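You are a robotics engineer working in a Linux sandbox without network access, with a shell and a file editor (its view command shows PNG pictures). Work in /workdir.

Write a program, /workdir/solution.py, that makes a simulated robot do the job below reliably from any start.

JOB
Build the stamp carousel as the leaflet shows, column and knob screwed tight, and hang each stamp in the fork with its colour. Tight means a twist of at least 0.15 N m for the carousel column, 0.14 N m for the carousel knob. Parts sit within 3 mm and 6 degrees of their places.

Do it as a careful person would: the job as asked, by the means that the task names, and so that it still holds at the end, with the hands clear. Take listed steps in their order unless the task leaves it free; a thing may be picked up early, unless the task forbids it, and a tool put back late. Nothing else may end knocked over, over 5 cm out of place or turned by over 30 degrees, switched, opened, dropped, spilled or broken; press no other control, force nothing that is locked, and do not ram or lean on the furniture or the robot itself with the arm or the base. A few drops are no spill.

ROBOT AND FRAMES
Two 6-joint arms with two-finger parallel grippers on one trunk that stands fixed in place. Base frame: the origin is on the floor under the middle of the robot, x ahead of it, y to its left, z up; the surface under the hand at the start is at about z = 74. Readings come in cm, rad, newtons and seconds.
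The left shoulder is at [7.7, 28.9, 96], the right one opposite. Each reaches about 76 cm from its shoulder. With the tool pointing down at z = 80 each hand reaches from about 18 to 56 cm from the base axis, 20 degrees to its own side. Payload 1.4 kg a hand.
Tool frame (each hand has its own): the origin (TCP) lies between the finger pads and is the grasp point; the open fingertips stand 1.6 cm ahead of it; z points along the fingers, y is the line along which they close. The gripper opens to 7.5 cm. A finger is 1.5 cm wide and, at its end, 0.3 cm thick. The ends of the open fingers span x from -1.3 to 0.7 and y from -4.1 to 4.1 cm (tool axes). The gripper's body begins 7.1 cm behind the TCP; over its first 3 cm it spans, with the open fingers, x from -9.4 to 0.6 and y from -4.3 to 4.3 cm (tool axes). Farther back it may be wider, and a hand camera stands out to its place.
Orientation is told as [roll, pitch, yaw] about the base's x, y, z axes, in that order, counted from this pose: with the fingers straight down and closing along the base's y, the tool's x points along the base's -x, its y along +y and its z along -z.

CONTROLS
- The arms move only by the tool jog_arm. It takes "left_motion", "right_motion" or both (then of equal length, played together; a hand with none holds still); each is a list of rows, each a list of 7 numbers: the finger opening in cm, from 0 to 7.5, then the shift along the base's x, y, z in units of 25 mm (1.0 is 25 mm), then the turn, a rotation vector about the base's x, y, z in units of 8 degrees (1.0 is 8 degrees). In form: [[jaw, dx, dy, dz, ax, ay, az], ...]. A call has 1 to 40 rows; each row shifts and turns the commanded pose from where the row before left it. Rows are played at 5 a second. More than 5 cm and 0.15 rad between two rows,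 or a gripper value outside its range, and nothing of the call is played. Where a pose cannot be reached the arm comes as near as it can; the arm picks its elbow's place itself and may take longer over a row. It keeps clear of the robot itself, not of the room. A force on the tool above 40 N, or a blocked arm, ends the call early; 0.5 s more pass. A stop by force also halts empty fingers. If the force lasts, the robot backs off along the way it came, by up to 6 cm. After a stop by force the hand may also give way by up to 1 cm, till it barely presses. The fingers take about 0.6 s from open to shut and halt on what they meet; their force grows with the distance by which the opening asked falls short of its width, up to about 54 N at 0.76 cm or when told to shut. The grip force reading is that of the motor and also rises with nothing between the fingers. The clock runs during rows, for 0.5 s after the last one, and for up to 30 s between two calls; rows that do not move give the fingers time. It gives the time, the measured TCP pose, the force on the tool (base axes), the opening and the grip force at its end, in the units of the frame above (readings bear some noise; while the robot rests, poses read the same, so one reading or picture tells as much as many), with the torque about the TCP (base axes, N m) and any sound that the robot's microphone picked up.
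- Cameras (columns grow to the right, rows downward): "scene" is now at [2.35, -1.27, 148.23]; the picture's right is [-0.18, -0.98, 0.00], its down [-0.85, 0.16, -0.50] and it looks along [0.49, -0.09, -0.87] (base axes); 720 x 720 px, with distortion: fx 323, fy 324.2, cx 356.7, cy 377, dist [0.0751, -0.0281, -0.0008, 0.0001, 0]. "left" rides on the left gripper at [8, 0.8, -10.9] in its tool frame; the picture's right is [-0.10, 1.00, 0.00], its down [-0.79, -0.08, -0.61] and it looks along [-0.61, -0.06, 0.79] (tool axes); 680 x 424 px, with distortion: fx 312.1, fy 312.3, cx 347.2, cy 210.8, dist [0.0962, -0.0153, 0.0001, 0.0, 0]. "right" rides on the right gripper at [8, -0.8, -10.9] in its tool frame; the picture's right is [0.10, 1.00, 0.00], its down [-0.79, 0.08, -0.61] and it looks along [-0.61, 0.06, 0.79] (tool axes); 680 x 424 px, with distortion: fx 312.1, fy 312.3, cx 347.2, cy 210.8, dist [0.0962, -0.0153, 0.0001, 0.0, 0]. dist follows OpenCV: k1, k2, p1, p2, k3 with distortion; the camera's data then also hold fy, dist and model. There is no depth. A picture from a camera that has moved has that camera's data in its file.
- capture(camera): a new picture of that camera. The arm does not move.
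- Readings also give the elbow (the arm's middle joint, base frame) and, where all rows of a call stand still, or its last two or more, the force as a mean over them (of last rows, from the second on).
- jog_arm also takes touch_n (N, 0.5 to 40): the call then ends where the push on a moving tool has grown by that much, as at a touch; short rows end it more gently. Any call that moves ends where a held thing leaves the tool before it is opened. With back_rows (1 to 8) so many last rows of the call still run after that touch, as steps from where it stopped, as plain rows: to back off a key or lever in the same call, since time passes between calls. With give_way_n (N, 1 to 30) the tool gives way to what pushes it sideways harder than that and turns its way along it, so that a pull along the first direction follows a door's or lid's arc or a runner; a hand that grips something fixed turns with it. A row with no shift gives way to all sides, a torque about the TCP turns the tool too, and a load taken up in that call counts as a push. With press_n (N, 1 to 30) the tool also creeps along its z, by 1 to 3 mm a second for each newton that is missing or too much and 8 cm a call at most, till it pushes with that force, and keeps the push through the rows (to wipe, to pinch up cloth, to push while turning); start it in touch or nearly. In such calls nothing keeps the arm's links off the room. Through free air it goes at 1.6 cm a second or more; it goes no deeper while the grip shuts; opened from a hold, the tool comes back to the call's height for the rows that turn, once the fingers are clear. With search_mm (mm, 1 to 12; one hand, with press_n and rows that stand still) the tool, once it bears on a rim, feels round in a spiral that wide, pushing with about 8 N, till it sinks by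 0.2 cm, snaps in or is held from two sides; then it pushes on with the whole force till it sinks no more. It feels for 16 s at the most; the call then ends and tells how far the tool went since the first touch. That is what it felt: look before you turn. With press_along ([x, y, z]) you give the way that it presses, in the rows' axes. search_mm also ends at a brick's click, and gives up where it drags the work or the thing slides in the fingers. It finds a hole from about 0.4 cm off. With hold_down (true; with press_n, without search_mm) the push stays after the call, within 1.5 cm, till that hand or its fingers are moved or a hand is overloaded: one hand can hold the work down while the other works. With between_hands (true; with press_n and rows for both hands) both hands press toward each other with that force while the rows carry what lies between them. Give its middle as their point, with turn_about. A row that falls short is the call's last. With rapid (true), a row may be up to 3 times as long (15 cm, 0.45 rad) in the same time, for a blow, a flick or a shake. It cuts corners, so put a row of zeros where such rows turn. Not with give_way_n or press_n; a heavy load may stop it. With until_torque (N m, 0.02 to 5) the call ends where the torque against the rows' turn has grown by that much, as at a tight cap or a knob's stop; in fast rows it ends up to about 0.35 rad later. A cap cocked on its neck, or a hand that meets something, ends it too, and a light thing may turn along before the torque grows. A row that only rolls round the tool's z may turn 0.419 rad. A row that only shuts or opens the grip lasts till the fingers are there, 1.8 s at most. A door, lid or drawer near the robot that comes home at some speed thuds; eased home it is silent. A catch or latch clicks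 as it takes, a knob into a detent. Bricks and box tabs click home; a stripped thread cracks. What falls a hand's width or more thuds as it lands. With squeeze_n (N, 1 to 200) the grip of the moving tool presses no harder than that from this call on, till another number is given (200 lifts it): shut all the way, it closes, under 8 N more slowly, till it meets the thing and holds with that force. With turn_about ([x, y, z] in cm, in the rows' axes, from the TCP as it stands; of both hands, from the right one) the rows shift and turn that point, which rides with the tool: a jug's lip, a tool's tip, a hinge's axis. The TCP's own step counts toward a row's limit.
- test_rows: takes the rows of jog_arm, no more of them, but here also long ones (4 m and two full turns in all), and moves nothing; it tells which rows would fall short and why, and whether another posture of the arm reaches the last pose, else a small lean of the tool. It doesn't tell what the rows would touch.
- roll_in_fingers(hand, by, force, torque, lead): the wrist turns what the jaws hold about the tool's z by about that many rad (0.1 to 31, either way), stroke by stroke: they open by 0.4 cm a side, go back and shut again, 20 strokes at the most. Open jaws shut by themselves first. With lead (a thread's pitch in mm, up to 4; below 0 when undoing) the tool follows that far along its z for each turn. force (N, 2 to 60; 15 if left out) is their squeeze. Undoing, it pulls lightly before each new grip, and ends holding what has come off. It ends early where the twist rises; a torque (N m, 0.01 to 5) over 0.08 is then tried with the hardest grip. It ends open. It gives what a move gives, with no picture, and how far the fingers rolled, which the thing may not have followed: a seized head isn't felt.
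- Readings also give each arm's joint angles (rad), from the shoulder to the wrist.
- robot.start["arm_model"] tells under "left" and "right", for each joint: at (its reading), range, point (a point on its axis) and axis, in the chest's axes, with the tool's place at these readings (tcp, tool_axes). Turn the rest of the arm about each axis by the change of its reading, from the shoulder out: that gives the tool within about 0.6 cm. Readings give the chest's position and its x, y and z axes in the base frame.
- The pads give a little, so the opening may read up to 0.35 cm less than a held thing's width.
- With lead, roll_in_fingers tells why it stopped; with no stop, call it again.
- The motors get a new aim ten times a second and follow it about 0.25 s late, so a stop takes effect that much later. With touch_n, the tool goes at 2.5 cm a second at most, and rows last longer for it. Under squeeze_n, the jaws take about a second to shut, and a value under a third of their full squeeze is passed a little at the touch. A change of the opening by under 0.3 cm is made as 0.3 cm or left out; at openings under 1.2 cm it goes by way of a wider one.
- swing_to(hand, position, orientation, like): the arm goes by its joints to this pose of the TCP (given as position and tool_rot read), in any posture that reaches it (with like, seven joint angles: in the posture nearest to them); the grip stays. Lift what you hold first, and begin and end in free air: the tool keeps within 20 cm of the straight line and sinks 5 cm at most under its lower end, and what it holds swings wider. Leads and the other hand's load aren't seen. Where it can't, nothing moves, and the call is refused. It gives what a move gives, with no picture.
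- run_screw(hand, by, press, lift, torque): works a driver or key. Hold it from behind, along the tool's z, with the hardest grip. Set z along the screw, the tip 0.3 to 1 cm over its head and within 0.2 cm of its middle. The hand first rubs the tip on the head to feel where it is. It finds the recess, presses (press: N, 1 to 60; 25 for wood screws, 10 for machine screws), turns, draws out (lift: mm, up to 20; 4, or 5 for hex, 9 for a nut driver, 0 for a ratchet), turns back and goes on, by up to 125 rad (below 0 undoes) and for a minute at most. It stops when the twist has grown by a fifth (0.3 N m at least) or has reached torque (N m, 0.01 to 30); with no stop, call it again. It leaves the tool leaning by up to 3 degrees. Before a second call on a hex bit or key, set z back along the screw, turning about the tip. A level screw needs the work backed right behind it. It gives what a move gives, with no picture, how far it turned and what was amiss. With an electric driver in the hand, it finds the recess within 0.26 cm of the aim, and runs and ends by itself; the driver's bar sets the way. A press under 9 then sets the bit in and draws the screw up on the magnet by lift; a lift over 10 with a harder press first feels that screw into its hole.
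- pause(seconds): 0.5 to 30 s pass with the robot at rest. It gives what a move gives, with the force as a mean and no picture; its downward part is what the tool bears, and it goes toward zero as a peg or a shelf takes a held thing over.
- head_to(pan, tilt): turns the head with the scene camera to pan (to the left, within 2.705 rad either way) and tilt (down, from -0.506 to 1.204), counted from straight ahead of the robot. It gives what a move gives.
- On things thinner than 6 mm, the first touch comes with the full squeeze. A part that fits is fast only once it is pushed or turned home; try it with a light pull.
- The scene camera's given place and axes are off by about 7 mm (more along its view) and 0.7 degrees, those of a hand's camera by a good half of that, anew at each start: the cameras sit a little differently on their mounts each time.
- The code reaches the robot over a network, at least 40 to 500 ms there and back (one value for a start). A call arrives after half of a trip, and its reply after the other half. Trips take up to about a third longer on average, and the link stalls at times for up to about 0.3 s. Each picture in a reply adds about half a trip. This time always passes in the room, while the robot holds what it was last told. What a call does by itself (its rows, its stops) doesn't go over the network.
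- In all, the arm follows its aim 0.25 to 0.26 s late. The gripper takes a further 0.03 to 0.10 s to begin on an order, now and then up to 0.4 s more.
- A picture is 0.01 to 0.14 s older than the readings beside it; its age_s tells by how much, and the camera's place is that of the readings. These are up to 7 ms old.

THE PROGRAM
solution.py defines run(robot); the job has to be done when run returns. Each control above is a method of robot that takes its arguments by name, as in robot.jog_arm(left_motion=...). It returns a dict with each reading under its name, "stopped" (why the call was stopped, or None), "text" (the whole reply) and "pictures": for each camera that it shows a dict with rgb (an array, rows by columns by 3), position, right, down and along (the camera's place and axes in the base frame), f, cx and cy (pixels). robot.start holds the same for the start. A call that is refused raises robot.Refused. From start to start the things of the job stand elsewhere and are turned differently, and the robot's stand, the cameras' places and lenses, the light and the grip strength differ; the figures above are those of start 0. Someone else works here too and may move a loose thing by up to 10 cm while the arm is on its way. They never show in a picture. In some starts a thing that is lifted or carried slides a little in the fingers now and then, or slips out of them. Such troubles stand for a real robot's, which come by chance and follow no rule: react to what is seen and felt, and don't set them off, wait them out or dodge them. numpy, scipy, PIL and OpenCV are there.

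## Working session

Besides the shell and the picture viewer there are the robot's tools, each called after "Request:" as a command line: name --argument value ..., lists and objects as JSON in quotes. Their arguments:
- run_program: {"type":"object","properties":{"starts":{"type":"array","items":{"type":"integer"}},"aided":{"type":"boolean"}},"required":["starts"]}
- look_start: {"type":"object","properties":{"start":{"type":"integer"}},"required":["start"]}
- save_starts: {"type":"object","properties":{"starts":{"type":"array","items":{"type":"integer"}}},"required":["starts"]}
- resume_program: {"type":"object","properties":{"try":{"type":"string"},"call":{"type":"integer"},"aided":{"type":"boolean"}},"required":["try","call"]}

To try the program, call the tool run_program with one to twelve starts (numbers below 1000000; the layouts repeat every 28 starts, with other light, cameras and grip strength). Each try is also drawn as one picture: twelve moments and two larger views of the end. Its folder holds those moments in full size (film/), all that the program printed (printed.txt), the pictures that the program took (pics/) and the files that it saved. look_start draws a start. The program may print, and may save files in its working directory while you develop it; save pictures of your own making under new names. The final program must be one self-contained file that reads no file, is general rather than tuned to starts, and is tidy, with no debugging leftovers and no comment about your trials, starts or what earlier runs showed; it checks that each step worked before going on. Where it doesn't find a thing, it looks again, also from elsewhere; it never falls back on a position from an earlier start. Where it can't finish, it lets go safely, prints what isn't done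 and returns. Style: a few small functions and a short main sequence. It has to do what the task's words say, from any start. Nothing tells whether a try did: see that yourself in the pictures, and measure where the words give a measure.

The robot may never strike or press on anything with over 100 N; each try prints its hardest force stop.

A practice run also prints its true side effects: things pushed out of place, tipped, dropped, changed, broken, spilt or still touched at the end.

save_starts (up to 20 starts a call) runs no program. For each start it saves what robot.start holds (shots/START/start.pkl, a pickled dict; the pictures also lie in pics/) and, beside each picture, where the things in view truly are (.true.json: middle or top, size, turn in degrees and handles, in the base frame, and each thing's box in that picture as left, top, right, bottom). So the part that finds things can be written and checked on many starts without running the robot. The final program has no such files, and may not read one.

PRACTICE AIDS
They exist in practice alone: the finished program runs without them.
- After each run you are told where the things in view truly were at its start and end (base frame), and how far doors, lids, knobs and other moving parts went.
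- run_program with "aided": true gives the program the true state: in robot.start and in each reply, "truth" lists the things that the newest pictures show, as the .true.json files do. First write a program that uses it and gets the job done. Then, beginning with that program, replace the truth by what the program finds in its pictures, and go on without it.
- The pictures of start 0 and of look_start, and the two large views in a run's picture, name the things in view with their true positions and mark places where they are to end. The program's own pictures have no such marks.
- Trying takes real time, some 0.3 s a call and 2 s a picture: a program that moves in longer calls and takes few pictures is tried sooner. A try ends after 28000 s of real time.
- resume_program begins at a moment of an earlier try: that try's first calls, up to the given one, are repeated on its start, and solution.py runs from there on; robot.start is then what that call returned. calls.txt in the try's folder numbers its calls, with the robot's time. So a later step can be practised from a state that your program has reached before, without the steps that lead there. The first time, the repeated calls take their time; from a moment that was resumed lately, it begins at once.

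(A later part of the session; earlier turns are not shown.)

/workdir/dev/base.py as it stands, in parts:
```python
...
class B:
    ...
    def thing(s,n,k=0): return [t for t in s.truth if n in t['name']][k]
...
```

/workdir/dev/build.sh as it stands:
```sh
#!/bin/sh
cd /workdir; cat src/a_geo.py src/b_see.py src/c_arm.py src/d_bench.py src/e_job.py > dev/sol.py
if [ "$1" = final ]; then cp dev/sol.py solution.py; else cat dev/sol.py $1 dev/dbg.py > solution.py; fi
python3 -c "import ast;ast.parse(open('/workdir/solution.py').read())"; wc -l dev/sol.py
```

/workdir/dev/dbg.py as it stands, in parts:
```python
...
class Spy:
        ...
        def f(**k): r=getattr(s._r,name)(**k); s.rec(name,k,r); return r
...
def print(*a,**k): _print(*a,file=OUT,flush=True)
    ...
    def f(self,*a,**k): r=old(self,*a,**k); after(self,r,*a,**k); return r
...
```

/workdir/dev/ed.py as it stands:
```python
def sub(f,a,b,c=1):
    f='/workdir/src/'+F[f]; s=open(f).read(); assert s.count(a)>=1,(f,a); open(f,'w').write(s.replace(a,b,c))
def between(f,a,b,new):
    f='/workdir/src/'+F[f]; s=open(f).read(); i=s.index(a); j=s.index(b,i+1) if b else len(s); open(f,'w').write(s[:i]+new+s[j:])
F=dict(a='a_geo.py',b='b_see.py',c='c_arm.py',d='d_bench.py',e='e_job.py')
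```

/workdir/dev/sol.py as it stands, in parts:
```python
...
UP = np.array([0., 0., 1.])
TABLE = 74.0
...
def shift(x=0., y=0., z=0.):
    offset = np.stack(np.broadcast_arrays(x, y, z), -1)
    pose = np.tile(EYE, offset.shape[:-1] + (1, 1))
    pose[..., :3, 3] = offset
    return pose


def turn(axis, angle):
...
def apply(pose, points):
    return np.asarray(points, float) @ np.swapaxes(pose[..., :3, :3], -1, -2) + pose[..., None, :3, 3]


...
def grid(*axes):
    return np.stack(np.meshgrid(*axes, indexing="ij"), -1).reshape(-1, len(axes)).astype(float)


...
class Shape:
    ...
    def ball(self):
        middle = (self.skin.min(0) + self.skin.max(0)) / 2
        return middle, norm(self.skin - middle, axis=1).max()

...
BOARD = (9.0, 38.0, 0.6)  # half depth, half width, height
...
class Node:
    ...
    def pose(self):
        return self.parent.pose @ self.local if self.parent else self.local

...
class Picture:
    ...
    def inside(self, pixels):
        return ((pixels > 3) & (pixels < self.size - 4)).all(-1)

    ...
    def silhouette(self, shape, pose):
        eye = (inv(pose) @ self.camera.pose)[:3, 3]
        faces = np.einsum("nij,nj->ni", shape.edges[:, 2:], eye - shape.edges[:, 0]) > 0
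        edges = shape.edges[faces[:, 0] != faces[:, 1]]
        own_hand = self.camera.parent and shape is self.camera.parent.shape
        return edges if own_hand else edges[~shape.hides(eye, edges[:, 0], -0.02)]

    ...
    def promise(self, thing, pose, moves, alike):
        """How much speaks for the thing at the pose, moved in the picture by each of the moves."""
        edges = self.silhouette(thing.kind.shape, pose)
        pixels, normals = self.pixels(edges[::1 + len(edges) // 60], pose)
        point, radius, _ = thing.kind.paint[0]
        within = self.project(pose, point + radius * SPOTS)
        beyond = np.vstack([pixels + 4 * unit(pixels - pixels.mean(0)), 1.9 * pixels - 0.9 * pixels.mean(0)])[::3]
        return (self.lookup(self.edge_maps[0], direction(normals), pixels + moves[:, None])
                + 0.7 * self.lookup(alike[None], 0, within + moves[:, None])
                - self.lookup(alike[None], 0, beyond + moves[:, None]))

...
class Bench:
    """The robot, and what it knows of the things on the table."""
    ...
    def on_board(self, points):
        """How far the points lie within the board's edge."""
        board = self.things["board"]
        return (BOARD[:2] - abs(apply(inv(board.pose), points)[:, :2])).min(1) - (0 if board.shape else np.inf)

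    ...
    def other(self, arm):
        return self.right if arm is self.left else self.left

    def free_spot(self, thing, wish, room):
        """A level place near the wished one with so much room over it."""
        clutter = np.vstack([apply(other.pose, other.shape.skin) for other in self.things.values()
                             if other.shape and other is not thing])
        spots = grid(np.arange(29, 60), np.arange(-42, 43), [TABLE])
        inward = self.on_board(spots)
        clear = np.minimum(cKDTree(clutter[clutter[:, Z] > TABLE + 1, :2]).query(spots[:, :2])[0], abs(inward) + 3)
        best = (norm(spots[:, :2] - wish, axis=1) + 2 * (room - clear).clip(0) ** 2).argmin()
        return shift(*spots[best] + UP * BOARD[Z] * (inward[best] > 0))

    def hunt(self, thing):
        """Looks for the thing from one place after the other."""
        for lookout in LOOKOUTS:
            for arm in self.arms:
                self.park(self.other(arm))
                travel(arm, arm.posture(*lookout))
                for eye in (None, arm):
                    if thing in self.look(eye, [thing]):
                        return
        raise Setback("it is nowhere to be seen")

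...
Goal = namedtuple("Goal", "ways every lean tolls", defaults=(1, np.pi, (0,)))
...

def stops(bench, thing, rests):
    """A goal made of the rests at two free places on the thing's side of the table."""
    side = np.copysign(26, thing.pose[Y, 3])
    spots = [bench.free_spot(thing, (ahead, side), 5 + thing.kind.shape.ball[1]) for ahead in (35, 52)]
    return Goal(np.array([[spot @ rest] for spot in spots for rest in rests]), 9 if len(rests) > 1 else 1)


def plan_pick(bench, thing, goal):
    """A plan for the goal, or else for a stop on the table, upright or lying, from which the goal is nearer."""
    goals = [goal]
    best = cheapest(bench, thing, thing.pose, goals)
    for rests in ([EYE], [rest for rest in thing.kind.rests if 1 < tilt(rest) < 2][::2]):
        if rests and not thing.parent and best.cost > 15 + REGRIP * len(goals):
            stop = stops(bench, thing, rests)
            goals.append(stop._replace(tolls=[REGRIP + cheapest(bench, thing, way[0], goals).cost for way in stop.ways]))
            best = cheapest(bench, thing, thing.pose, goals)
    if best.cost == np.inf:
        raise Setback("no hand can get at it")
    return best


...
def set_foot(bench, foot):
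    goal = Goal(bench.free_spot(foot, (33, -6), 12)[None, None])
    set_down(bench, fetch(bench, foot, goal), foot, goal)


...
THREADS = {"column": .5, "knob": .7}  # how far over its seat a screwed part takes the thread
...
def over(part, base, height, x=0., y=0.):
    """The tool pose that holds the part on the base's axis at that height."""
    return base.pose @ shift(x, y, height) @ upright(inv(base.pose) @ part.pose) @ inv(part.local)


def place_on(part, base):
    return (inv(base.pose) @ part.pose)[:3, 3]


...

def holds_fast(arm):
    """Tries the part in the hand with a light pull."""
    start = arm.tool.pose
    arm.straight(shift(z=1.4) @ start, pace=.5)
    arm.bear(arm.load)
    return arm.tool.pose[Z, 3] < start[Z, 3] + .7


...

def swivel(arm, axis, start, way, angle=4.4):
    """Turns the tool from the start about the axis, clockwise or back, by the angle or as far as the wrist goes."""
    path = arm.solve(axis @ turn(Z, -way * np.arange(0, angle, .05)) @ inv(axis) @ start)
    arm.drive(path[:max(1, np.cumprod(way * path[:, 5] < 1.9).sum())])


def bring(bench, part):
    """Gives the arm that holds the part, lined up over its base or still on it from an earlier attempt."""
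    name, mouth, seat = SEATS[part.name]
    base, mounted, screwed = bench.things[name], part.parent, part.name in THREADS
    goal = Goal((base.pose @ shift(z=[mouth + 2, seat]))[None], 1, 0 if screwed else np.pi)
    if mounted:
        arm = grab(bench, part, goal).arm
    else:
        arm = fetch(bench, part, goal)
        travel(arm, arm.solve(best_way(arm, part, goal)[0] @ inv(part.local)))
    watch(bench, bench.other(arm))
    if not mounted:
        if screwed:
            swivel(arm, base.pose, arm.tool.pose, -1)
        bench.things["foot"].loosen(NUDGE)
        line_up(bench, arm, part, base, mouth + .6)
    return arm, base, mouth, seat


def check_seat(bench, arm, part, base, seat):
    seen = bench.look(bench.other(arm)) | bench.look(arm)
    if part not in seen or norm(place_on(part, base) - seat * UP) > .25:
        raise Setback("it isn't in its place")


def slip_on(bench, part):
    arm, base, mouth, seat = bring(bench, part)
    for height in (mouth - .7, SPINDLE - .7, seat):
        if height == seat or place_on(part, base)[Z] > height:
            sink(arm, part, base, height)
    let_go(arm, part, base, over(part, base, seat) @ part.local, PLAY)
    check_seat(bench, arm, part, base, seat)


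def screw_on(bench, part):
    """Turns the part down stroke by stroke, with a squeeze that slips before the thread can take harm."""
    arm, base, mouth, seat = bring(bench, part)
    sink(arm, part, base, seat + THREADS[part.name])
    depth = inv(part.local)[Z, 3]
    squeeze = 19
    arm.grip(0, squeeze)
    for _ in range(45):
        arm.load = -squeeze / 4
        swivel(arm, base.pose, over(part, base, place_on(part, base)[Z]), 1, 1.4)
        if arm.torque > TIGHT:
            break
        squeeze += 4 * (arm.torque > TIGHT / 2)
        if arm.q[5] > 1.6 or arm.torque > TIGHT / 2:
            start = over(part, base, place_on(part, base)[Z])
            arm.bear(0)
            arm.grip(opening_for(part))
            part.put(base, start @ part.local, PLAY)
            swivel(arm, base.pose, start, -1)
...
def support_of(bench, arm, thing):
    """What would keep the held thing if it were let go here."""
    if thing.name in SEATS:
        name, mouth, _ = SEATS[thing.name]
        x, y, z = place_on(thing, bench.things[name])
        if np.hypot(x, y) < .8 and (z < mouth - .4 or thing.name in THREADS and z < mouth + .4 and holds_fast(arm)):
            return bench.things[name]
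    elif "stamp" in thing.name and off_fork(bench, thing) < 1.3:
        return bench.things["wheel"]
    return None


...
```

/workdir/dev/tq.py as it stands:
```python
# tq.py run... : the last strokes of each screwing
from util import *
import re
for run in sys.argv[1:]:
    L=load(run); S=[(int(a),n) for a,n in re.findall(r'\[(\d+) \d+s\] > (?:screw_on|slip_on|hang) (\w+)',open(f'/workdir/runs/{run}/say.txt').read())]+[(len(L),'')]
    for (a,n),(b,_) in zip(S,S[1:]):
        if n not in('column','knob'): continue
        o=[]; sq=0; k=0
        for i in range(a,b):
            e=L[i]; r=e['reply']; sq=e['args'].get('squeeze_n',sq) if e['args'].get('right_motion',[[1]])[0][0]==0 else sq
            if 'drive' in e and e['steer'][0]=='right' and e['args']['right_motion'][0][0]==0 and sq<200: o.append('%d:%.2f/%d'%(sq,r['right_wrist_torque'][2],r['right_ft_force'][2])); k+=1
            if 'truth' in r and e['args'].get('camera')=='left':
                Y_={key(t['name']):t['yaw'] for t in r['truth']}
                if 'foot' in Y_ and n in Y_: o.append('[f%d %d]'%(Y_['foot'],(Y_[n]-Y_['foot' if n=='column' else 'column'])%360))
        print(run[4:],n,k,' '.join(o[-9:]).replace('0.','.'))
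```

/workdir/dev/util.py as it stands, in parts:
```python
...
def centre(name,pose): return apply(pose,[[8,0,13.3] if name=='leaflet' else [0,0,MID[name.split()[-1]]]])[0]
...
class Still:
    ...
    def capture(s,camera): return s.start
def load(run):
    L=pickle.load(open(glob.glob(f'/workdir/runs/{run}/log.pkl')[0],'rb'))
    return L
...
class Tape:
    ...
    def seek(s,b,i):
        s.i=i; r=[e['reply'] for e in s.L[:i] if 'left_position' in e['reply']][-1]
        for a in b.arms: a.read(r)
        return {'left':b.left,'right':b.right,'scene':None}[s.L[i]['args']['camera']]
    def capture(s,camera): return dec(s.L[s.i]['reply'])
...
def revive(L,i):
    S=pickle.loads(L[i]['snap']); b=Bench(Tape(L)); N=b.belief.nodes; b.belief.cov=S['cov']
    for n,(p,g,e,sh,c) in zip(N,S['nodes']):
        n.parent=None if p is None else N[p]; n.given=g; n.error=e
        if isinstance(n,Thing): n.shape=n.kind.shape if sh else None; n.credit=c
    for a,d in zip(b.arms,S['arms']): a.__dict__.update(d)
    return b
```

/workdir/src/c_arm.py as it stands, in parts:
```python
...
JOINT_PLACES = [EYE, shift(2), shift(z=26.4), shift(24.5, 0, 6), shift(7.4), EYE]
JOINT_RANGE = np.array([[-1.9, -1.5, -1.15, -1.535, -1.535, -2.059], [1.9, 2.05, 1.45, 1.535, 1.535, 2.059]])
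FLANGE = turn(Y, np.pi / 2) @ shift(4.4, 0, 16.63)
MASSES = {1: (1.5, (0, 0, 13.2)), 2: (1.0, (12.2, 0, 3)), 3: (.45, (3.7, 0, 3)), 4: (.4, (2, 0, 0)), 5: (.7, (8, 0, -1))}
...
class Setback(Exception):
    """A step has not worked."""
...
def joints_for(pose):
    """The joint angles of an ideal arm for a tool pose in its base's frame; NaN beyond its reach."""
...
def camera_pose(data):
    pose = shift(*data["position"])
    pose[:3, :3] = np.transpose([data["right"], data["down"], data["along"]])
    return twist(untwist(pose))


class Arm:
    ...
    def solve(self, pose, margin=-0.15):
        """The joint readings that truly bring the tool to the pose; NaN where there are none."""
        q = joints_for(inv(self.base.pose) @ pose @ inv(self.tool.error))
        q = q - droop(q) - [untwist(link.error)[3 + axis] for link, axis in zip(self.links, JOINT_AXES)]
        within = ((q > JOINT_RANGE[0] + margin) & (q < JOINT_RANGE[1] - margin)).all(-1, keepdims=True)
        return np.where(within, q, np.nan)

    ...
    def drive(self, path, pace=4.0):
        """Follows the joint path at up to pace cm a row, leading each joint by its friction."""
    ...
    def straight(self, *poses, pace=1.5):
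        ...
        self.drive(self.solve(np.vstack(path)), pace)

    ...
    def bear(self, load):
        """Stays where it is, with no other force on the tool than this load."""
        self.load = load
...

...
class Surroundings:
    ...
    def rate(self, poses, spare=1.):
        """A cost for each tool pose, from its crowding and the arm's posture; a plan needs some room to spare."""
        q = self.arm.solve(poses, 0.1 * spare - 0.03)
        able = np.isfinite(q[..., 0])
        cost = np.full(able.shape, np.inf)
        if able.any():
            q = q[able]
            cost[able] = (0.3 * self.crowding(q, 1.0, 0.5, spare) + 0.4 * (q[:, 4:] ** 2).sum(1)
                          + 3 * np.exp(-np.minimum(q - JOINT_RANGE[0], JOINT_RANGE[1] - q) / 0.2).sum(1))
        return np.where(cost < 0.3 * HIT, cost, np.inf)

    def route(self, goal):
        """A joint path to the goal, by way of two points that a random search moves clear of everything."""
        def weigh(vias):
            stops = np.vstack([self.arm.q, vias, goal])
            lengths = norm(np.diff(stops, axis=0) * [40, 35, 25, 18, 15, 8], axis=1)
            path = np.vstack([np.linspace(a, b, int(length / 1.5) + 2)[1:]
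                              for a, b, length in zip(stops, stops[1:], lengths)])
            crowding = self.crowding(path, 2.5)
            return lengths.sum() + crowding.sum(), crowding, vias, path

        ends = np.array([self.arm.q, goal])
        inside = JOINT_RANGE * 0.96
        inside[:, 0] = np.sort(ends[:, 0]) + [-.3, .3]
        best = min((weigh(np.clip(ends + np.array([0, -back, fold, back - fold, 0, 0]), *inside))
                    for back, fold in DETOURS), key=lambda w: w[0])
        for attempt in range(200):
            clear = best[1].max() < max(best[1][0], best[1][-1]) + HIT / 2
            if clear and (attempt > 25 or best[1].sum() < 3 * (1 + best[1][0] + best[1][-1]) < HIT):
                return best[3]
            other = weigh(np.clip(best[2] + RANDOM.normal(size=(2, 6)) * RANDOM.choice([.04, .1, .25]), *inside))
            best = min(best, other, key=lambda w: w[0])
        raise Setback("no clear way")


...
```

```bash
cd /workdir/dev; cat > rp.py <<'E'
from util import *
L=load('021_start4')
for i in range(262,302):
    e=L[i]
    if e['name']=='capture' and e['args']['camera']=='right':
        b=revive(L,276); tp=b.robot; a=tp.seek(b,i); P0=a.tool.pose; pic=b.capture(a)
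        print(i,'reading change',(a.tool.pose-P0)[:3,3].round(2),'age',e['reply']['pictures']['right']['age_s'],'cam pos',e['reply']['pictures']['right']['position'],'logged-276cal',(e['est']['cam']-pic.camera.pose)[:3,3].round(2))
E
python3 rp.py; python3 lg.py 021_start4 240 277 l | cut -c1-150 | grep " r "; python3 vw.py 021_start4 2 600 278:knob:14 280:knob:11
```

```text
264 reading change [-0.04 -0.   -0.  ] age 0.017 cam pos [ 25.99 -14.49 100.01] logged-276cal [ 0.07 -0.04 -0.02]
273 reading change [-0.01  0.    0.01] age 0.036 cam pos [ 24.9  -15.73 101.68] logged-276cal [-0.02 -0.   -0.  ]
278 reading change [-0.02  0.    0.01] age 0.029 cam pos [ 48.74 -17.    85.77] logged-276cal [-0.1   0.01 -0.18]
280 reading change [0.37 0.1  0.53] age 0.043 cam pos [ 51.08 -15.56  82.27] logged-276cal [-0.06  0.04 -0.08]
287 reading change [-0.02  0.01  0.02] age 0.046 cam pos [ 51.04 -15.39  85.96] logged-276cal [-0.05  0.03 -0.09]
289 reading change [-0.03  0.02 -0.02] age 0.016 cam pos [ 40.02 -37.65  80.58] logged-276cal [-0.03  0.16 -0.09]
290 reading change [ 0.26 -0.    0.25] age 0.045 cam pos [ 40.3  -37.67  80.74] logged-276cal [-0.03  0.16 -0.09]
292 reading change [-0.07 -0.01 -0.1 ] age 0.044 cam pos [ 39.25 -37.59  74.55] logged-276cal [ 0.03 -0.01  0.13]
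293 reading change [-0.12 -0.   -0.12] age 0.019 cam pos [ 39.21 -37.6   74.55] logged-276cal [ 0.03 -0.01  0.13]
295 reading change [-0.04 -0.01 -0.  ] age 0.015 cam pos [ 38.89 -37.49  76.01] logged-276cal [-0.06  0.18  0.08]
297 reading change [-0.01 -0.01 -0.02] age 0.022 cam pos [ 38.46 -37.23  77.49] logged-276cal [-0.03  0.19  0.04]
298 reading change [-0.   -0.01 -0.01] age 0.037 cam pos [ 38.47 -37.23  77.5 ] logged-276cal [-0.03  0.19  0.04]
300 reading change [-0.06 -0.01 -0.03] age 0.023 cam pos [ 38.69 -37.    79.27] logged-276cal [-0.02  0.14  0.04]
301 reading change [-0.06 -0.01 -0.03] age 0.017 cam pos [ 38.69 -37.    79.27] logged-276cal [-0.02  0.14  0.04]
241 LOOK r purp:.90/.7 oran:.73/1.0 blue:.76/.7 c2:.62/1.0 pink:.94/1.0 SEAR:c2=0
243 LOOK r purp:.84/.8 oran:.76/.5 c2:.76/.7 blue:.72/.5 pink:.95/.8
249 LOOK r purp:.88/.5 oran:.76/.9 c2:.79/.6 blue:.78/.7 pink:.93/.7
253 LOOK r whee:.89/.7 c2:.89/.6 colu:.76/.3 knob:.80/1.0 gree:.97/1.0 red:.94/.9 boar:1.00/.3
258 LOOK r whee:.89/.7 c2:.89/.6 colu:.67/.1 knob:.80/1.0 gree:.94/1.0 red:.96/.8 boar:.97/.2
264 LOOK r whee:.88/.7 c2:.89/.6 colu:.64/.1 knob:.80/1.0 gree:.96/1.0 red:.95/.8 boar:1.00/.2
273 LOOK r whee:.90/.8 c2:.71/.6 colu:.78/.2 blue:.72/.4 knob:.86/1.0 gree:.95/1.0 boar:1.00/.3
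```

View /workdir/view/a.png

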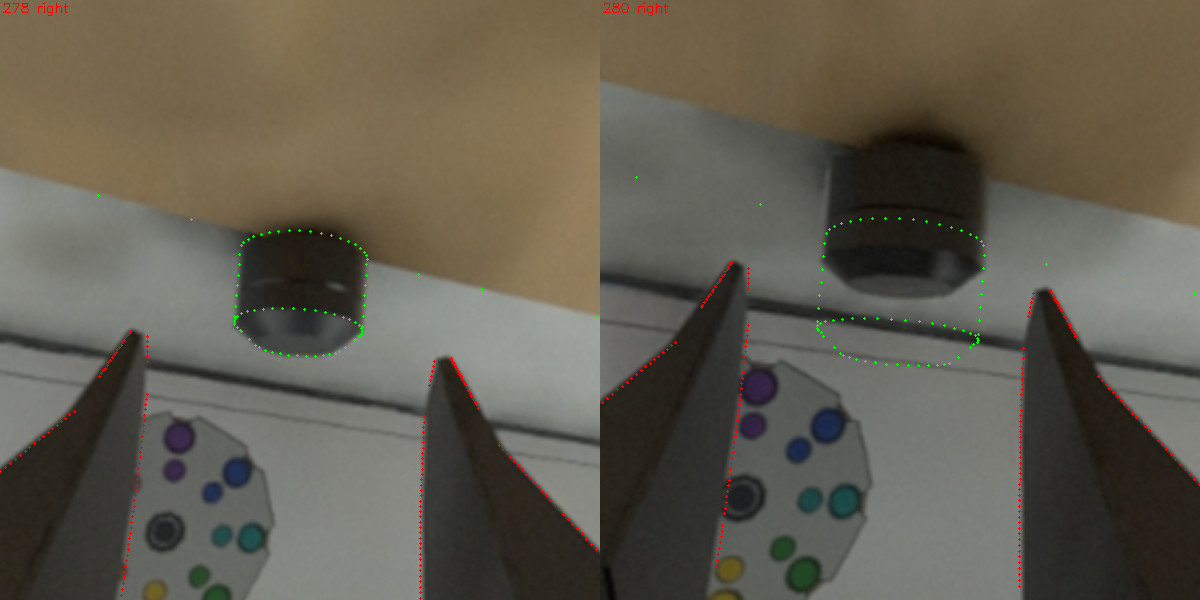

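```bash
cd /workdir/dev; cat > osc.py <<'E'
from util import *
n=0
for run in sys.argv[1:]:
    L=load(run); b=Bench(Tape(L)); last=None
    for i,e in enumerate(L):
        r=e['reply']
        if 'left_position' in r: last=r
        if e['name']=='capture' and e['args']['camera']!='scene' and 'est' in e:
            a=getattr(b,e['args']['camera']); P=camera_pose(r['pictures'][a.side])@inv(a.camera.given); d=P[:3,3]-last[a.side+'_position']
            Q=[f[1] for f in e['est']['fits'] if f[0]!='SEARCH' and (f[2]>.55 or f[0]=='board') and not e['est']['things'].get([k for k in K if k.split()[0]==f[0] or f[0][0]=='c' and 'collar' in k or f[0]=='hand'][0],(0,1))[1]]; n+=1
            if norm(d)>.2 or len(Q)>1 and np.max(Q)<.55:
                print(run[1:],i,a.side[0],d.round(2),np.degrees(joints_for(inv(a.base.given)@P)).round(),P[:3,3].round(),'g',last[a.side+'_finger_gap'],Q[:5])
print(n)
E
python3 osc.py $(cd ../runs; ls -d 019* 021*) | sed 's/  */ /g; s/\. / /g' | cut -c1-150 | head -60
```

```text
19_start0 491 l [ 0.09 0.04 -0.01] [-48 37 -12 51 -0 -6.] [35 -3 88.] g 2.15 [-0.13, 0.54]
19_start0 594 r [0.24 0.09 0.07] [ 31 -27 52 41 5 -6.] [ 23 -18 91.] g 2.12 []
19_start0 599 r [-0.04 -0.37 -0.16] [ 80 -11 -12 87 4 0.] [ 9 -6 114.] g 4.72 [1.0]
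19_start2 54 r [-0.13 -0.06 -0.19] [ 22 56 -39 74 1 -75.] [ 52 -16 85.] g 2.41 [0.83, 0.81]
19_start4 245 r [-0.19 -0.06 -0.24] [ 20 77 -59 47 4 -0.] [61 -9 76.] g 5.34 [0.52]
19_start4 253 r [-0.22 -0.06 -0.28] [ 20 75 -63 53 4 -0.] [61 -9 80.] g 2.85 []
19_start4 254 r [-0.23 -0.06 -0.3 ] [ 20 75 -63 53 4 -0.] [61 -9 80.] g 2.85 []
19_start5 604 r [ 0.18 -0.12 0.1 ] [143 8 14 76 13 -34.] [-14 -17 95.] g 4.72 []
19_start5 615 r [-0.22 -0.09 -0.01] [173 24 -10 68 12 -12.] [-31 -28 96.] g 4.72 []
19_start5 621 r [-0.67 -0.02 0.59] [172 40 -35 78 12 -23.] [-36 -26 96.] g 4.72 []
19_start5 627 r [-0.75 -0.04 0.49] [172 39 -33 78 13 -26.] [-36 -26 96.] g 4.72 []
19_start6 235 r [-0.1 -0.18 0 ] [51 14 10 49 -1 4.] [29 -2 93.] g 2.0 [0.77, 0.71, 0.82, 0.95, 0.98]
19_start7 268 r [-0.18 -0.08 -0.05] [ 19 -25 61 27 -3 1.] [ 26 -24 87.] g 5.35 [0.99, 0.16, 0.76, 0.86, 0.77]
19_start8 171 r [0.11 0.21 0.09] [52 11 14 42 -1 2.] [29 -1 93.] g 2.03 [0.91, 0.97, 0.95]
21_start10 124 r [ 0.18 0.15 -0.01] [ 48 22 17 50 -1 -107.] [34 -6 86.] g 2.42 [1.0]
21_start10 290 l [0.04 0.04 0.21] [-51 25 -1 40 -1 -1.] [34 -5 92.] g 2.38 [0.5]
21_start11 99 r [0.17 0.11 0.11] [ 49 19 22 49 -1 -107.] [32 -7 86.] g 2.39 [0.85]
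21_start13 47 r [ 0.2 -0.03 -0.09] [ 48 21 18 48 1 -108.] [33 -5 86.] g 2.38 [1.0, 0.92]
21_start13 156 r [0.15 0.14 0.12] [ 49 20 18 49 1 -106.] [33 -5 86.] g 2.38 [1.0, 0.94]
21_start14 101 r [-0.14 -0.19 0.01] [ 51 19 19 49 -3 -107.] [33 -5 87.] g 2.42 [0.98, 0.83]
21_start16 207 r [-0.06 -0.14 -0.14] [ 51 17 23 47 1 -107.] [31 -5 86.] g 2.43 [0.97]
21_start16 773 r [-0.12 -0.19 -0.01] [ 51 12 14 61 -1 -108.] [31 -6 93.] g 2.89 [0.89]
21_start27 293 r [0.21 0.02 0.19] [ 7 70 -48 65 1 98.] [ 58 -19 77.] g 5.28 [0.81, 0.92]
21_start4 46 r [-0.03 -0.05 -0.21] [ 48 27 10 57 -1 -106.] [34 -6 85.] g 2.42 [1.0]
21_start4 280 r [0.38 0.11 0.51] [ 19 79 -62 49 8 -4.] [61 -9 76.] g 5.34 [0.49]
21_start4 289 r [-0.03 0.02 -0.01] [ -6 36 26 -9 17 -24.] [ 52 -32 78.] g 2.85 [0.28, 0.2, 0.25, 0.51]
21_start4 290 r [0.27 0 0.24] [ -6 36 25 -9 18 -24.] [ 52 -32 78.] g 2.85 []
21_start4 321 r [0.43 0 0.2 ] [ 5 79 -69 84 -0 95.] [ 57 -21 78.] g 2.89 [0.21, 0.53]
2659
```

```bash
cd /workdir/dev; python3 lg.py 021_start4 287 324 knob | cut -c1-120; python3 lg.py 019_start4 243 255 knob | cut -c1-120
```

```text
287 LOOK r knob:.64/.6 |kno [61.3,-8.5,79.8] t16 e[-.12,-.68,.23] t17
288 569s r 16 51.9,-31.9,77.6 g2.9 F-2,0,0 T-0.06   
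289 LOOK r knob:.36/.5 |kno [50.8,-31.6,77.0] t1 e[.84,-.89,1.25] t0
290 LOOK r knob:.82/.6 |kno [52.9,-31.8,78.6] t2 e[-1.07,-.63,-.19] t23
291 574s r 12 51.7,-32.1,75.2 g2.9 F-1,0,-1 T-0.07  stopped in row 7 (right hand): the force on the tool passed its limi
292 LOOK r  |kno [52.2,-32.1,76.6] t16 e[-1.05,-.78,-.21] t9
293 LOOK r  |kno [52.2,-32.0,76.5] t16 e[-1.09,-.87,-.14] t9
294 577s r 6 51.2,-31.8,76.1 g2.9 F-1,0,-1 T-0.01   
295 LOOK r knob:.72/.5 |kno [51.8,-31.7,77.5] t14 e[-1.14,-.76,-.19] t11
296 580s r 6 50.7,-31.4,77.3 g2.9 F-1,0,0 T-0.01   
297 LOOK r  |kno [51.3,-31.3,78.5] t13 e[-1.09,-.71,-.16] t13
298 LOOK r  |kno [51.3,-31.3,78.5] t13 e[-1.24,-.76,-.17] t14
299 584s r 6 50.9,-31.0,78.9 g2.9 F1,-1,1 T0.06   
300 LOOK r  |kno [51.5,-30.9,80.1] t12 e[-1.26,-.85,-.19] t15
301 LOOK r  |kno [51.5,-30.9,80.1] t12 e[-1.26,-.84,-.19] t15
302 586s r 6 50.9,-30.6,80.3 g2.9 F0,-1,0 T-0.01   
303 590s r 9 55.2,-22.0,76.7 g2.9 F-1,0,0 T0.06   
304 LOOK r knob:.90/.6 |kno [55.8,-21.6,77.9] t9 e[-.86,-.91,-.16] t17
305 592s r 9 55.9,-22.0,74.8 g2.9 F-1,-1,0 T0.05   
306 594s r 1 55.9,-21.9,74.8 g2.9 F-2,-1,0 T-0.03   
307 595s r 2 55.9,-21.5,74.9 g5.3 F-1,0,0 T-0.04   
308 597s r 7 52.4,-22.1,77.5 g5.3 F0,1,0 T0.01   
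309 LOOK r knob:.32/1.0 SEAR:knob=0 |kno [56.8,-21.6,75.6] t0 e[-1.52,-1.39,.46] t16
310 603s r 15 28.1,-34.8,96.7 g5.3 F0,0,-1 T0.01   
311 604s r 0 28.1,-34.9,96.8 g5.3 F2,0,0 T0.03   
312 LOOK s knob:.68/1.0 |kno [56.8,-21.6,75.6] t0 e[-.99,-.8,.46] t16
313 609s r 13 54.8,-22.3,80.6 g5.3 F-2,0,-1 T-0.01   
314 LOOK r knob:.59/1.0 knob:.81/1.0 SEAR:knob=1 |kno [56.8,-21.6,75.6] t0 e[-.59,-.85,.0] t0
315 614s r 19 56.8,-21.1,80.7 g5.3 F0,0,-1 T0.00   
316 LOOK r knob:.66/1.0 knob:.82/1.0 SEAR:knob=1 |kno [56.8,-21.6,75.6] t0 e[-.58,-.87,.0] t0
317 617s r 7 57.0,-21.4,76.1 g5.3 F0,0,1 T-0.02   
318 LOOK r knob:.78/1.0 |kno [56.8,-21.6,75.6] t0 e[-.56,-.91,.0] t0
319 619s r 2 56.9,-21.4,76.1 g2.9 F0,1,0 T-0.01   
320 622s r 7 56.6,-21.4,78.2 g2.9 F1,0,-2 T0.04   
321 LOOK r knob:.82/.5 |kno [57.3,-21.6,78.9] t2 e[-1.11,-.89,-.92] t1
322 628s r 19 33.2,-6.3,92.9 g2.9 F-1,-1,-1 T-0.07   
323 629s l 2 27.1,36.5,96.9 g7.5 F0,0,0 T-0.02   
243 LOOK r knob:.68/1.0 SEAR:knob=0 |kno [60.8,-8.5,75.5] t18 e[-.59,-.73,-.1] t18
244 480s r 7 61.0,-8.6,76.5 g5.3 F3,1,0 T-0.02   
245 LOOK r knob:.52/1.0 |kno [60.8,-8.5,75.5] t18 e[-.59,-.73,-.1] t18
246 482s r 1 60.8,-8.8,76.3 g5.3 F4,2,-1 T-0.02   
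247 483s r 1 60.8,-8.8,75.9 g5.3 F-3,-1,0 T-0.06   
248 484s r 1 61.1,-8.6,75.9 g5.3 F1,2,-1 T0.05   
249 485s r 1 60.9,-8.8,76.0 g5.3 F2,2,0 T-0.21   
250 486s r 1 60.4,-8.8,75.6 g5.3 F-2,-1,0 T0.02   
251 487s r 2 60.4,-9.0,75.6 g2.9 F-2,-1,2 T-0.02   
252 489s r 7 61.1,-8.8,80.2 g2.9 F2,0,0 T0.01   
253 LOOK r knob:.47/.6 |kno [61.0,-8.6,79.8] t16 e[-.35,-.42,-.02] t17
254 LOOK r knob:.55/.6 |kno [61.0,-8.6,79.7] t16 e[-.26,-.41,.18] t38
```

```bash
cd /workdir/dev; cat > osc2.py <<'E'
from util import *
for run in sys.argv[1:]:
    L=load(run); o=[]
    for i,e in enumerate(L):
        r=e['reply']
        if 'steer' in e:
            sd,path,q,_=e['steer']; m=np.degrees(path[:,2].min()); 
            if m<-42: o.append('%d%s:%d/%d(%.1f)'%(i,sd[0],m,np.degrees(path[-1,2]),np.degrees(r[sd+'_joint angles'][3])-90-np.degrees(path[-1,2])))
    if o: print(run[1:],' '.join(o[:16]))
E
python3 osc2.py $(cd ../runs; ls -d 019* 021*) | cut -c1-400; python3 - <<'E'
import pickle
s=pickle.load(open('/workdir/shots/4/start.pkl','rb')); print([j['range'] for j in s['arm_model']['right']['joints']] if 'joints' in s['arm_model']['right'] else str(s['arm_model']['right'])[:600])
E
```

```text
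19_start0 237r:-49/-48(-0.3) 239r:-46/-42(-0.1) 242r:-47/-45(-0.3) 244r:-46/-12(0.5) 411l:-47/-46(-0.8) 412l:-44/19(-0.0) 622r:-42/20(-64.7) 627r:-42/-8(-37.2) 630r:-44/20(-66.4) 635r:-44/25(-71.4) 638r:-44/20(-66.6) 643r:-44/-8(-37.1) 646r:-44/20(-66.7) 649r:-44/20(-66.7) 652r:-44/20(-66.8) 655r:-44/20(-66.8)
19_start1 31r:-45/-44(-0.2) 263r:-42/-41(-0.2) 265r:-42/-42(1.2) 267r:-46/-45(-2.3) 269r:-47/67(0.6) 521r:-48/-47(2.0) 523r:-48/-48(3.1) 524r:-51/-51(4.3) 526r:-51/-50(2.1) 529r:-50/-49(1.4) 530r:-51/-50(1.2) 531r:-53/-52(0.5) 532r:-57/-56(1.6)
19_start2 48r:-43/-42(0.8) 249r:-46/-45(-0.9) 251r:-47/-47(1.5) 252r:-48/-48(-0.7) 253r:-45/-45(-2.6) 254r:-43/-43(-1.2) 255r:-47/-47(1.2) 257r:-50/-48(-0.1) 259r:-48/49(-0.5) 294r:-49/-48(1.6) 296r:-45/-43(0.9) 298r:-43/-43(1.2) 299r:-44/-44(0.8) 300r:-43/-43(-0.2) 301r:-43/-43(0.0) 303r:-47/-46(0.5)
19_start4 244r:-58/-56(-2.4) 246r:-55/-55(-1.4) 247r:-56/-56(-2.7) 248r:-55/-55(-0.7) 249r:-56/-56(0.9) 250r:-57/-57(-1.5) 252r:-63/-62(-2.8)
19_start5 614r:-44/-19(9.8)
19_start6 19l:-42/-40(0.2) 36r:-46/-45(-0.2) 254r:-47/-46(-0.4) 256r:-46/-46(0.1) 258r:-50/-49(-0.3) 260r:-52/-51(-0.3) 261r:-55/-54(-2.4) 262r:-64/-63(-5.0)
19_start7 44r:-45/-44(-0.4) 46r:-43/-38(0.1) 49r:-44/-43(-1.0) 51r:-45/-1(-0.6) 260r:-42/-41(1.4)
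19_start8 30r:-47/-46(-0.3) 32r:-44/-38(-1.0) 36r:-42/-41(-0.3) 155r:-42/-41(-0.4) 253r:-45/-44(-0.6) 255r:-43/-43(-1.4) 257r:-48/-47(-0.7) 259r:-47/61(-0.2)
19_start9 579r:-44/6(0.6)
21_start1 31r:-42/-41(-0.9)
21_start10 30r:-52/-39(-1.0) 331r:-52/-51(1.0) 333r:-52/-52(2.0) 334r:-54/-54(1.7) 335r:-51/-51(-1.3) 336r:-50/-50(-1.2) 337r:-52/-52(1.2) 339r:-56/-55(0.4) 341r:-59/60(0.1) 610l:-52/-33(-1.6) 749r:-50/33(0.2)
21_start12 32r:-42/-30(0.8) 412r:-56/-54(-3.4) 414r:-56/-50(-1.3) 416r:-49/-49(-2.5) 417r:-47/-47(-2.5) 419r:-53/-52(-0.3) 421r:-53/-11(-1.3)
21_start16 30r:-51/-39(0.1) 429r:-47/-46(-0.5) 431r:-44/-44(-1.9) 432r:-42/-42(-1.2) 433r:-46/-46(1.5) 434r:-46/-46(0.7) 436r:-49/-48(-1.2) 438r:-49/33(-0.4) 542r:-44/21(-0.2)
21_start26 31r:-44/-32(0.3)
21_start27 290r:-54/-53(-0.8) 292r:-51/-47(0.0) 294r:-45/-45(-1.6) 296r:-52/-50(-0.0) 298r:-50/-10(0.0)
21_start4 279r:-58/-57(-3.9) 281r:-55/-55(-1.3) 282r:-55/-55(1.4) 283r:-57/-57(-0.6) 284r:-55/-55(-2.1) 286r:-61/-60(-1.3) 288r:-61/24(1.0) 315r:-59/-58(-1.4) 317r:-64/-59(0.2) 320r:-63/-62(-4.3) 322r:-63/-17(1.3)
{'at': [-0.5058, 0.10018, 0.0, 1.67988, 1.36083, 1.58301, -0.49131], 'range': [[-2.58309, 3.01942], [-1.53589, 2.05949], [0.0, 0.0], [0.03491, 3.05433], [-1.53589, 1.53589], [0.03491, 3.10669], [-2.05949, 2.05949]], 'point': [[6.0, -30.0, -4.09], [7.75, -30.97, 0.0], [7.75, -30.97, 0.0], [10.06, -32.25, 26.27], [32.12, -44.46, 27.05], [35.57, -46.38, 19.65], [32.1, -44.5, 16.12]], 'axis': [[0.0, 0.0, 1.0], [0.4844, 0.8748, 0.0], [0.0, 0.0, 0.0], [0.4844, 0.8748, 0.0], [0.4844, 0.8748, 0.0], [-0.8748, 0.4844, -0.0007], [-0.0053, -0.0111, -0.9999]], 'slides': [False, False, False, False, False, 
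```

```bash
cd /workdir/dev; cat > /tmp/e5.py <<'E'
import sys; sys.path.insert(0,'/workdir/dev')
from ed import *
sub('c','[-1.9, -1.5, -1.15,','[-1.9, -1.5, -1.0,')
sub('c','''FLANGE = ''','''STRETCHED = -0.7  # with the elbow much straighter than this, the arm shakes
FLANGE = ''')
sub('c','''+ 0.4 * (q[:, 4:] ** 2).sum(1)
''','''+ 0.4 * (q[:, 4:] ** 2).sum(1)
                          + 500 * (STRETCHED - q[:, 2]).clip(0) ** 2
''')
sub('c','''        inside[:, 0] = np.sort(ends[:, 0]) + [-.3, .3]
''','''        inside[:, 0], inside[0, 2] = np.sort(ends[:, 0]) + [-.3, .3], min(STRETCHED, *ends[:, 2])
''')
between('d','    def free_spot(','    def hunt(','''    def free_spot(self, thing, centre, distance):
        """A level place with room around it, about so far from the centre."""
        clutter = np.vstack([apply(other.pose, other.shape.skin) for other in self.things.values()
                             if other.shape and other is not thing])
        spots = grid(np.arange(29, 60), np.arange(-42, 43), [TABLE])
        inward, size = self.on_board(spots), thing.kind.shape.ball[1]
        clear = cKDTree(clutter[clutter[:, Z] > TABLE + 1]).query(spots + 7 * UP)[0]
        cost = (abs(norm(spots[:, :2] - centre, axis=1) - distance) + 0.3 * (10 + size / 2 - clear).clip(0) ** 2
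                + 4 * (size + 2.5 - abs(inward)).clip(0) ** 2)
        return shift(*spots[cost.argmin()] + UP * BOARD[Z] * (inward[cost.argmin()] > 0))

''')
sub('e','bench.free_spot(foot, (33, -6), 12)','bench.free_spot(foot, (33, -6), 0)')
between('e','def stops(','def plan_pick(','''def stops(bench, thing, rests):
    """A goal made of the rests at some free places, nearer and farther from the arm on the thing's side."""
    arm = bench.left if thing.pose[Y, 3] > 0 else bench.right
    spots = [bench.free_spot(thing, arm.base.pose[:2, 3], distance) for distance in (31, 41, 49)]
    return Goal(np.array([[spot @ rest] for spot in spots for rest in rests]), 9 if len(rests) > 1 else 1)


''')
between('e','def holds_fast(','def bring(','''def swivel(arm, axis, start, way, angle=4.4):
    """Turns the tool from the start about the axis, clockwise or back, by the angle or as far as the wrist goes."""
    path = arm.solve(axis @ turn(Z, -way * np.arange(0, angle, .05)) @ inv(axis) @ start)
    arm.drive(path[:max(1, np.cumprod(way * path[:, 5] < 1.9).sum())])


def stroke(arm, part, base, press):
    arm.load = -press
    swivel(arm, base.pose, over(part, base, place_on(part, base)[Z]), 1, 1.4)


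def holds_fast(arm, part):
    """Tries the part in the hand with a light pull."""
    start, arm.load = arm.tool.pose, part.kind.weight
    arm.straight(shift(z=1.2) @ start, pace=.5)
    arm.bear(arm.load)
    return arm.tool.pose[Z, 3] < start[Z, 3] + .7


def takes_thread(arm, part, base):
    stroke(arm, part, base, 3)
    if holds_fast(arm, part):
        return True
    swivel(arm, base.pose, arm.tool.pose, -1)
    return False


def goes_down(arm, part, base, height, radius):
    """Lowers the part along the axis; with a radius, it feels round for the way with a light push."""
    arm.straight(over(part, base, height - .4), pace=.3)
    if radius:
        ring = np.arange(0, 8 * np.pi, .4)
        x, y = radius * np.sin(ring / 8) * [np.cos(ring), np.sin(ring)]
        arm.drive(arm.solve(over(part, base, place_on(part, base)[Z] - .35, x, y)), .3)
        arm.straight(over(part, base, height - .4), pace=.3)
    return place_on(part, base)[Z] < height + .3


def sink(arm, part, base, height):
    if not any(goes_down(arm, part, base, height, radius) and (part.name not in THREADS or takes_thread(arm, part, base))
               for radius in (0, .45, .7, .9)):
        raise Setback("it doesn't go on")


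''')
sub('e','''    arm, base, mouth, seat = bring(bench, part)
    sink(arm, part, base, seat + THREADS[part.name])
''','''    started = part.parent
    arm, base, mouth, seat = bring(bench, part)
    if not started:
        sink(arm, part, base, seat + THREADS[part.name])
''')
sub('e','''        arm.load = -squeeze / 4
        swivel(arm, base.pose, over(part, base, place_on(part, base)[Z]), 1, 1.4)
''','''        stroke(arm, part, base, squeeze / 4)
''')
sub('e','and holds_fast(arm))','and holds_fast(arm, thing))')
sub('b','''        edges = self.silhouette(thing.kind.shape, pose)
        pixels, normals''','''        edges = self.silhouette(thing.kind.shape, pose)
        if len(edges) < 20:
            return np.zeros(len(moves))
        pixels, normals''')
E
python3 /tmp/e5.py; ./build.sh; python3 lg.py 021_start10 762 773 yellow,wheel | grep LOOK | cut -c1-200;  python3 lg.py 021_start10 838 852 red,wheel | grep LOOK | cut -c1-200; sed -i "s/t\['yaw'\] for t in r\['truth'\]}/t.get('yaw',0) for t in r['truth']}/" tq.py; python3 tq.py 021_start{4,10,12,16,27} | awk 'NF>6' | cut -c1-200;  (OMP_NUM_THREADS=1 python3 fake.py 019_start4 020_start19 > /tmp/f1 2>&1 & OMP_NUM_THREADS=1 python3 fake.py 009_start10 > /tmp/f2 2>&1; wait); cat /tmp/f1 /tmp/f2 | cut -c1-700
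```

```text
1477 dev/sol.py
762 LOOK s whee:.70/.7 yell:1.00/.4 |yel [38.7,-10.4,84.3] t0 e[-1.29,.09,.09] t1 y-127/-2 |whe [33.4,-6.3,86.5] t0 e[-1.26,.23,.06] t0 y-128/0
765 LOOK l whee:.80/.6 yell:.83/.4 |yel [38.7,-10.4,84.3] t0 e[-1.29,.08,.09] t1 y-127/-1 |whe [33.4,-6.3,86.5] t0 e[-1.26,.23,.06] t0 y-128/0
767 LOOK s whee:.70/.7 yell:1.00/.4 |yel [38.7,-10.4,84.3] t0 e[-1.28,.09,.09] t1 y-127/-1 |whe [33.4,-6.3,86.5] t0 e[-1.25,.23,.06] t0 y-128/0
770 LOOK r whee:.79/.5 yell:.67/.8 |yel [38.7,-10.4,84.3] t0 e[-1.27,.09,.09] t0 y-127/0 |whe [33.4,-6.3,86.5] t0 e[-1.25,.23,.06] t0 y-128/0
772 LOOK s whee:.71/.7 yell:1.00/.4 |yel [38.7,-10.4,84.3] t0 e[-1.27,.1,.09] t0 y-127/0 |whe [33.4,-6.3,86.5] t0 e[-1.25,.23,.06] t0 y-128/0
838 LOOK r whee:.86/.5 |red [29.3,-11.8,84.3] t0 e[-1.06,.32,.11] t1 y-55/17 |whe [33.3,-6.2,86.5] t0 e[-1.19,.16,.06] t0 y-126/0
840 LOOK s whee:.79/.7 red:.73/.6 |red [29.3,-11.8,84.3] t0 e[-1.08,.26,.09] t1 y-55/17 |whe [33.3,-6.2,86.5] t0 e[-1.18,.14,.06] t0 y-126/0
843 LOOK l whee:.68/.5 red:.90/.3 |red [29.3,-11.8,84.3] t0 e[-1.19,.23,.1] t1 y-55/16 |whe [33.3,-6.2,86.5] t0 e[-1.18,.15,.07] t0 y-126/0
846 LOOK s whee:.79/.7 red:.76/.6 |red [29.3,-11.8,84.3] t0 e[-1.21,.16,.1] t1 y-55/15 |whe [33.3,-6.2,86.5] t0 e[-1.18,.14,.07] t0 y-126/0
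849 LOOK r whee:.78/.5 red:.74/.9 |red [29.3,-11.8,84.3] t0 e[-1.24,.12,.09] t1 y-55/12 |whe [33.3,-6.2,86.5] t0 e[-1.18,.14,.06] t0 y-126/0
851 LOOK s whee:.78/.7 red:.88/.6 |red [29.3,-11.8,84.3] t0 e[-1.25,.13,.09] t1 y-55/11 |whe [33.3,-6.2,86.5] t0 e[-1.18,.14,.06] t0 y-126/0
start4 column 26 [f-108 218] 35:.25/6 [f-108 217] 39:.23/7 [f-108 217] 43:.28/7 [f-108 217] 47:.40/7 [f-108 217]
start4 knob 0 [f-108 301] [f-108 301] [f-108 301]
start4 knob 0 [f-108 300] [f-108 300] [f-108 300]
start10 column 0 [f-73 204] [f-73 204]
start10 column 23 [f-71 352] 19:.19/4 [f-71 289] 23:.07/2 23:.27/4 [f-71 279] 27:.14/4 27:.34/3 [f-72 280]
start10 knob 0 [f-72 245] [f-72 245] [f-72 245]
start10 knob 0 [f-72 247] [f-72 247]
start10 knob 30 19:-.02/4 19:.07/3 19:.01/3 [f-72 6] 19:.02/2 19:.15/3 [f-72 252] 23:.29/1 [f-72 252]
start12 column 0 [f-77 63] [f-77 63] [f-77 63] [f-77 63]
start12 column 0 [f-77 60] [f-77 61] [f-77 60] [f-77 60]
start12 column 0 [f-77 60] [f-77 60] [f-77 61] [f-77 61]
start12 column 20 19:.04/3 [f-72 1] 19:.04/2 19:.06/3 19:.03/2 [f-72 135] 19:.14/3 19:.30/2 [f-72 71]
start12 knob 0 [f-72 352] [f-72 352]
start12 knob 0 [f-72 349] [f-72 349]
start12 knob 0 [f-73 0] [f-73 0] [f-73 0]
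start12 knob 0 [f-73 0] [f-73 0] [f-73 0] [f-73 0]
start12 knob 0 [f-73 359] [f-73 358] [f-73 358] [f-73 358]
start12 knob 0 [f-74 358] [f-74 358]
start16 column 0 [f-77 57] [f-77 57] [f-77 57] [f-77 57]
start16 column 0 [f-77 57] [f-77 57] [f-77 57]
start16 column 0 [f-77 55] [f-77 55]
start16 column 0 [f-76 48] [f-76 48] [f-76 48] [f-76 48]
start16 column 0 [f-76 48] [f-76 48] [f-76 48] [f-76 48]
start16 column 23 [f-76 104] 19:.10/3 19:.25/3 [f-76 44] 23:.15/2 [f-76 44] 27:.13/4 27:.33/4 [f-76 44]
start16 knob 0 [f-76 104] [f-76 104]
start16 knob 0 [f-76 106] [f-76 106]
start16 knob 0 [f-72 88] [f-72 88]
start16 knob 0 [f-71 90] [f-71 89]
start16 knob 0 [f-71 87] [f-71 87] [f-71 87] [f-71 87]
start16 knob 0 [f-71 146] [f-71 145] [f-71 145] [f-71 145]
start27 column 0 [f-76 130] [f-76 130] [f-76 130] [f-76 130]
start27 column 22 19:.05/5 [f-78 169] 19:.02/2 19:.26/4 [f-78 102] 23:.17/4 [f-79 102] 27:.30/4 [f-83 102]
start27 knob 0 [f-83 191] [f-83 191]
start27 knob 0 [f-83 200] [f-83 200] [f-83 199]
start27 knob 0 [f-83 216] [f-83 216] [f-83 216]
start27 knob 0 [f-83 230] [f-83 230] [f-83 230] [f-83 230]
start27 knob 0 [f-83 240] [f-83 240]
start27 knob 0 [f-84 249] [f-84 249]
Traceback (most recent call last):
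  File "/workdir/dev/fake.py", line 48, in <module>
    if not persist(b,W[step.__name__],b.things[n],1): break
           ~~~~~~~^^^^^^^^^^^^^^^^^^^^^^^^^^^^^^^^^^
  File "/workdir/dev/fake.py", line 31, in persist
    try: sol.take_stock(b); step(b,t); return True
                            ~~~~^^^^^
  File "/workdir/dev/fake.py", line 26, in f
    OUT.append('stop' if n=='set_down' else '|'+a[0].name[:4]); return old(b,*a)
                                                                       ~~~^^^^^^
  File "/workdir/dev/sol.py", line 1302, in screw_on
    sink(arm, part, base, seat + THREADS[part.name])
    ~~~~^^^^^^^^^^^^^^^^^^^^^^^^^^^^^^^^^^^^^^^^^^^^
  File "/workdir/dev/sol.py", line 1258, in sink
    if not any(goes_down(arm, part, base, height, radius) and (part.name not in THREADS or takes_thread(arm, part, base))
           ~~~^^^^^^^^^^^^^^^^^^^^^^^^^^^^^^^^^^^^^^^^^^^^^^^^^^^^^^^^^^^^^^^^^^^^^^^^^^^^^^^^^^^^^^^^^^^^^^^^^^^^^^^^^^^
  File "/workdir/dev/sol.py", line 1258, in <genexpr>
    if not any(goes_down(arm, part, base, height, radius) and (part.name not in THREADS or takes_thread(arm, part, base))
                                                                                           ~~~~~~~~~~~~^^^^^^^^^^^^^^^^^
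  File "/workdir/dev/sol.py", line 1240, in takes_thread
    if holds_fast(arm, part):
       ~~~~~~~~~~^^^^^^^^^^^
TypeError: setup.<locals>.<lambda>() takes 1 positional argument but 2 were given
Traceback (most recent call last):
  File "/workdir/dev/fake.py", line 48, in <module>
    if not persist(b,W[step.__name__],b.things[n],1): break
           ~~~~~~~^^^^^^^^^^^^^^^^^^^^^^^^^^^^^^^^^^
  File "/workdir/dev/fake.py", line 31, in persist
    try: sol.take_stock(b); step(b,t); return True
                            ~~~~^^^^^
  File "/workdir/dev/fake.py", line 26, in f
    OUT.append('stop' if n=='set_down' else '|'+a[0].name[:4]); return old(b,*a)
                                                                       ~~~^^^^^^
  File "/workdir/dev/sol.py", line 1302, in screw_on
    sink(arm, part, base, seat + THREADS[part.name])
    ~~~~^^^^^^^^^^^^^^^^^^^^^^^^^^^^^^^^^^^^^^^^^^^^
  File "/workdir/dev/sol.py", line 1258, in sink
    if not any(goes_down(arm, part, base, height, radius) and (part.name not in THREADS or takes_thread(arm, part, base))
           ~~~^^^^^^^^^^^^^^^^^^^^^^^^^^^^^^^^^^^^^^^^^^^^^^^^^^^^^^^^^^^^^^^^^^^^^^^^^^^^^^^^^^^^^^^^^^^^^^^^^^^^^^^^^^^
  File "/workdir/dev/sol.py", line 1258, in <genexpr>
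    if not any(goes_down(arm, part, base, height, radius) and (part.name not in THREADS or takes_thread(arm, part, base))
                                                                                           ~~~~~~~~~~~~^^^^^^^^^^^^^^^^^
  File "/workdir/dev/sol.py", line 1240, in takes_thread
    if holds_fast(arm, part):
       ~~~~~~~~~~^^^^^^^^^^^
TypeError: setup.<locals>.<lambda>() takes 1 positional argument but 2 were given
```

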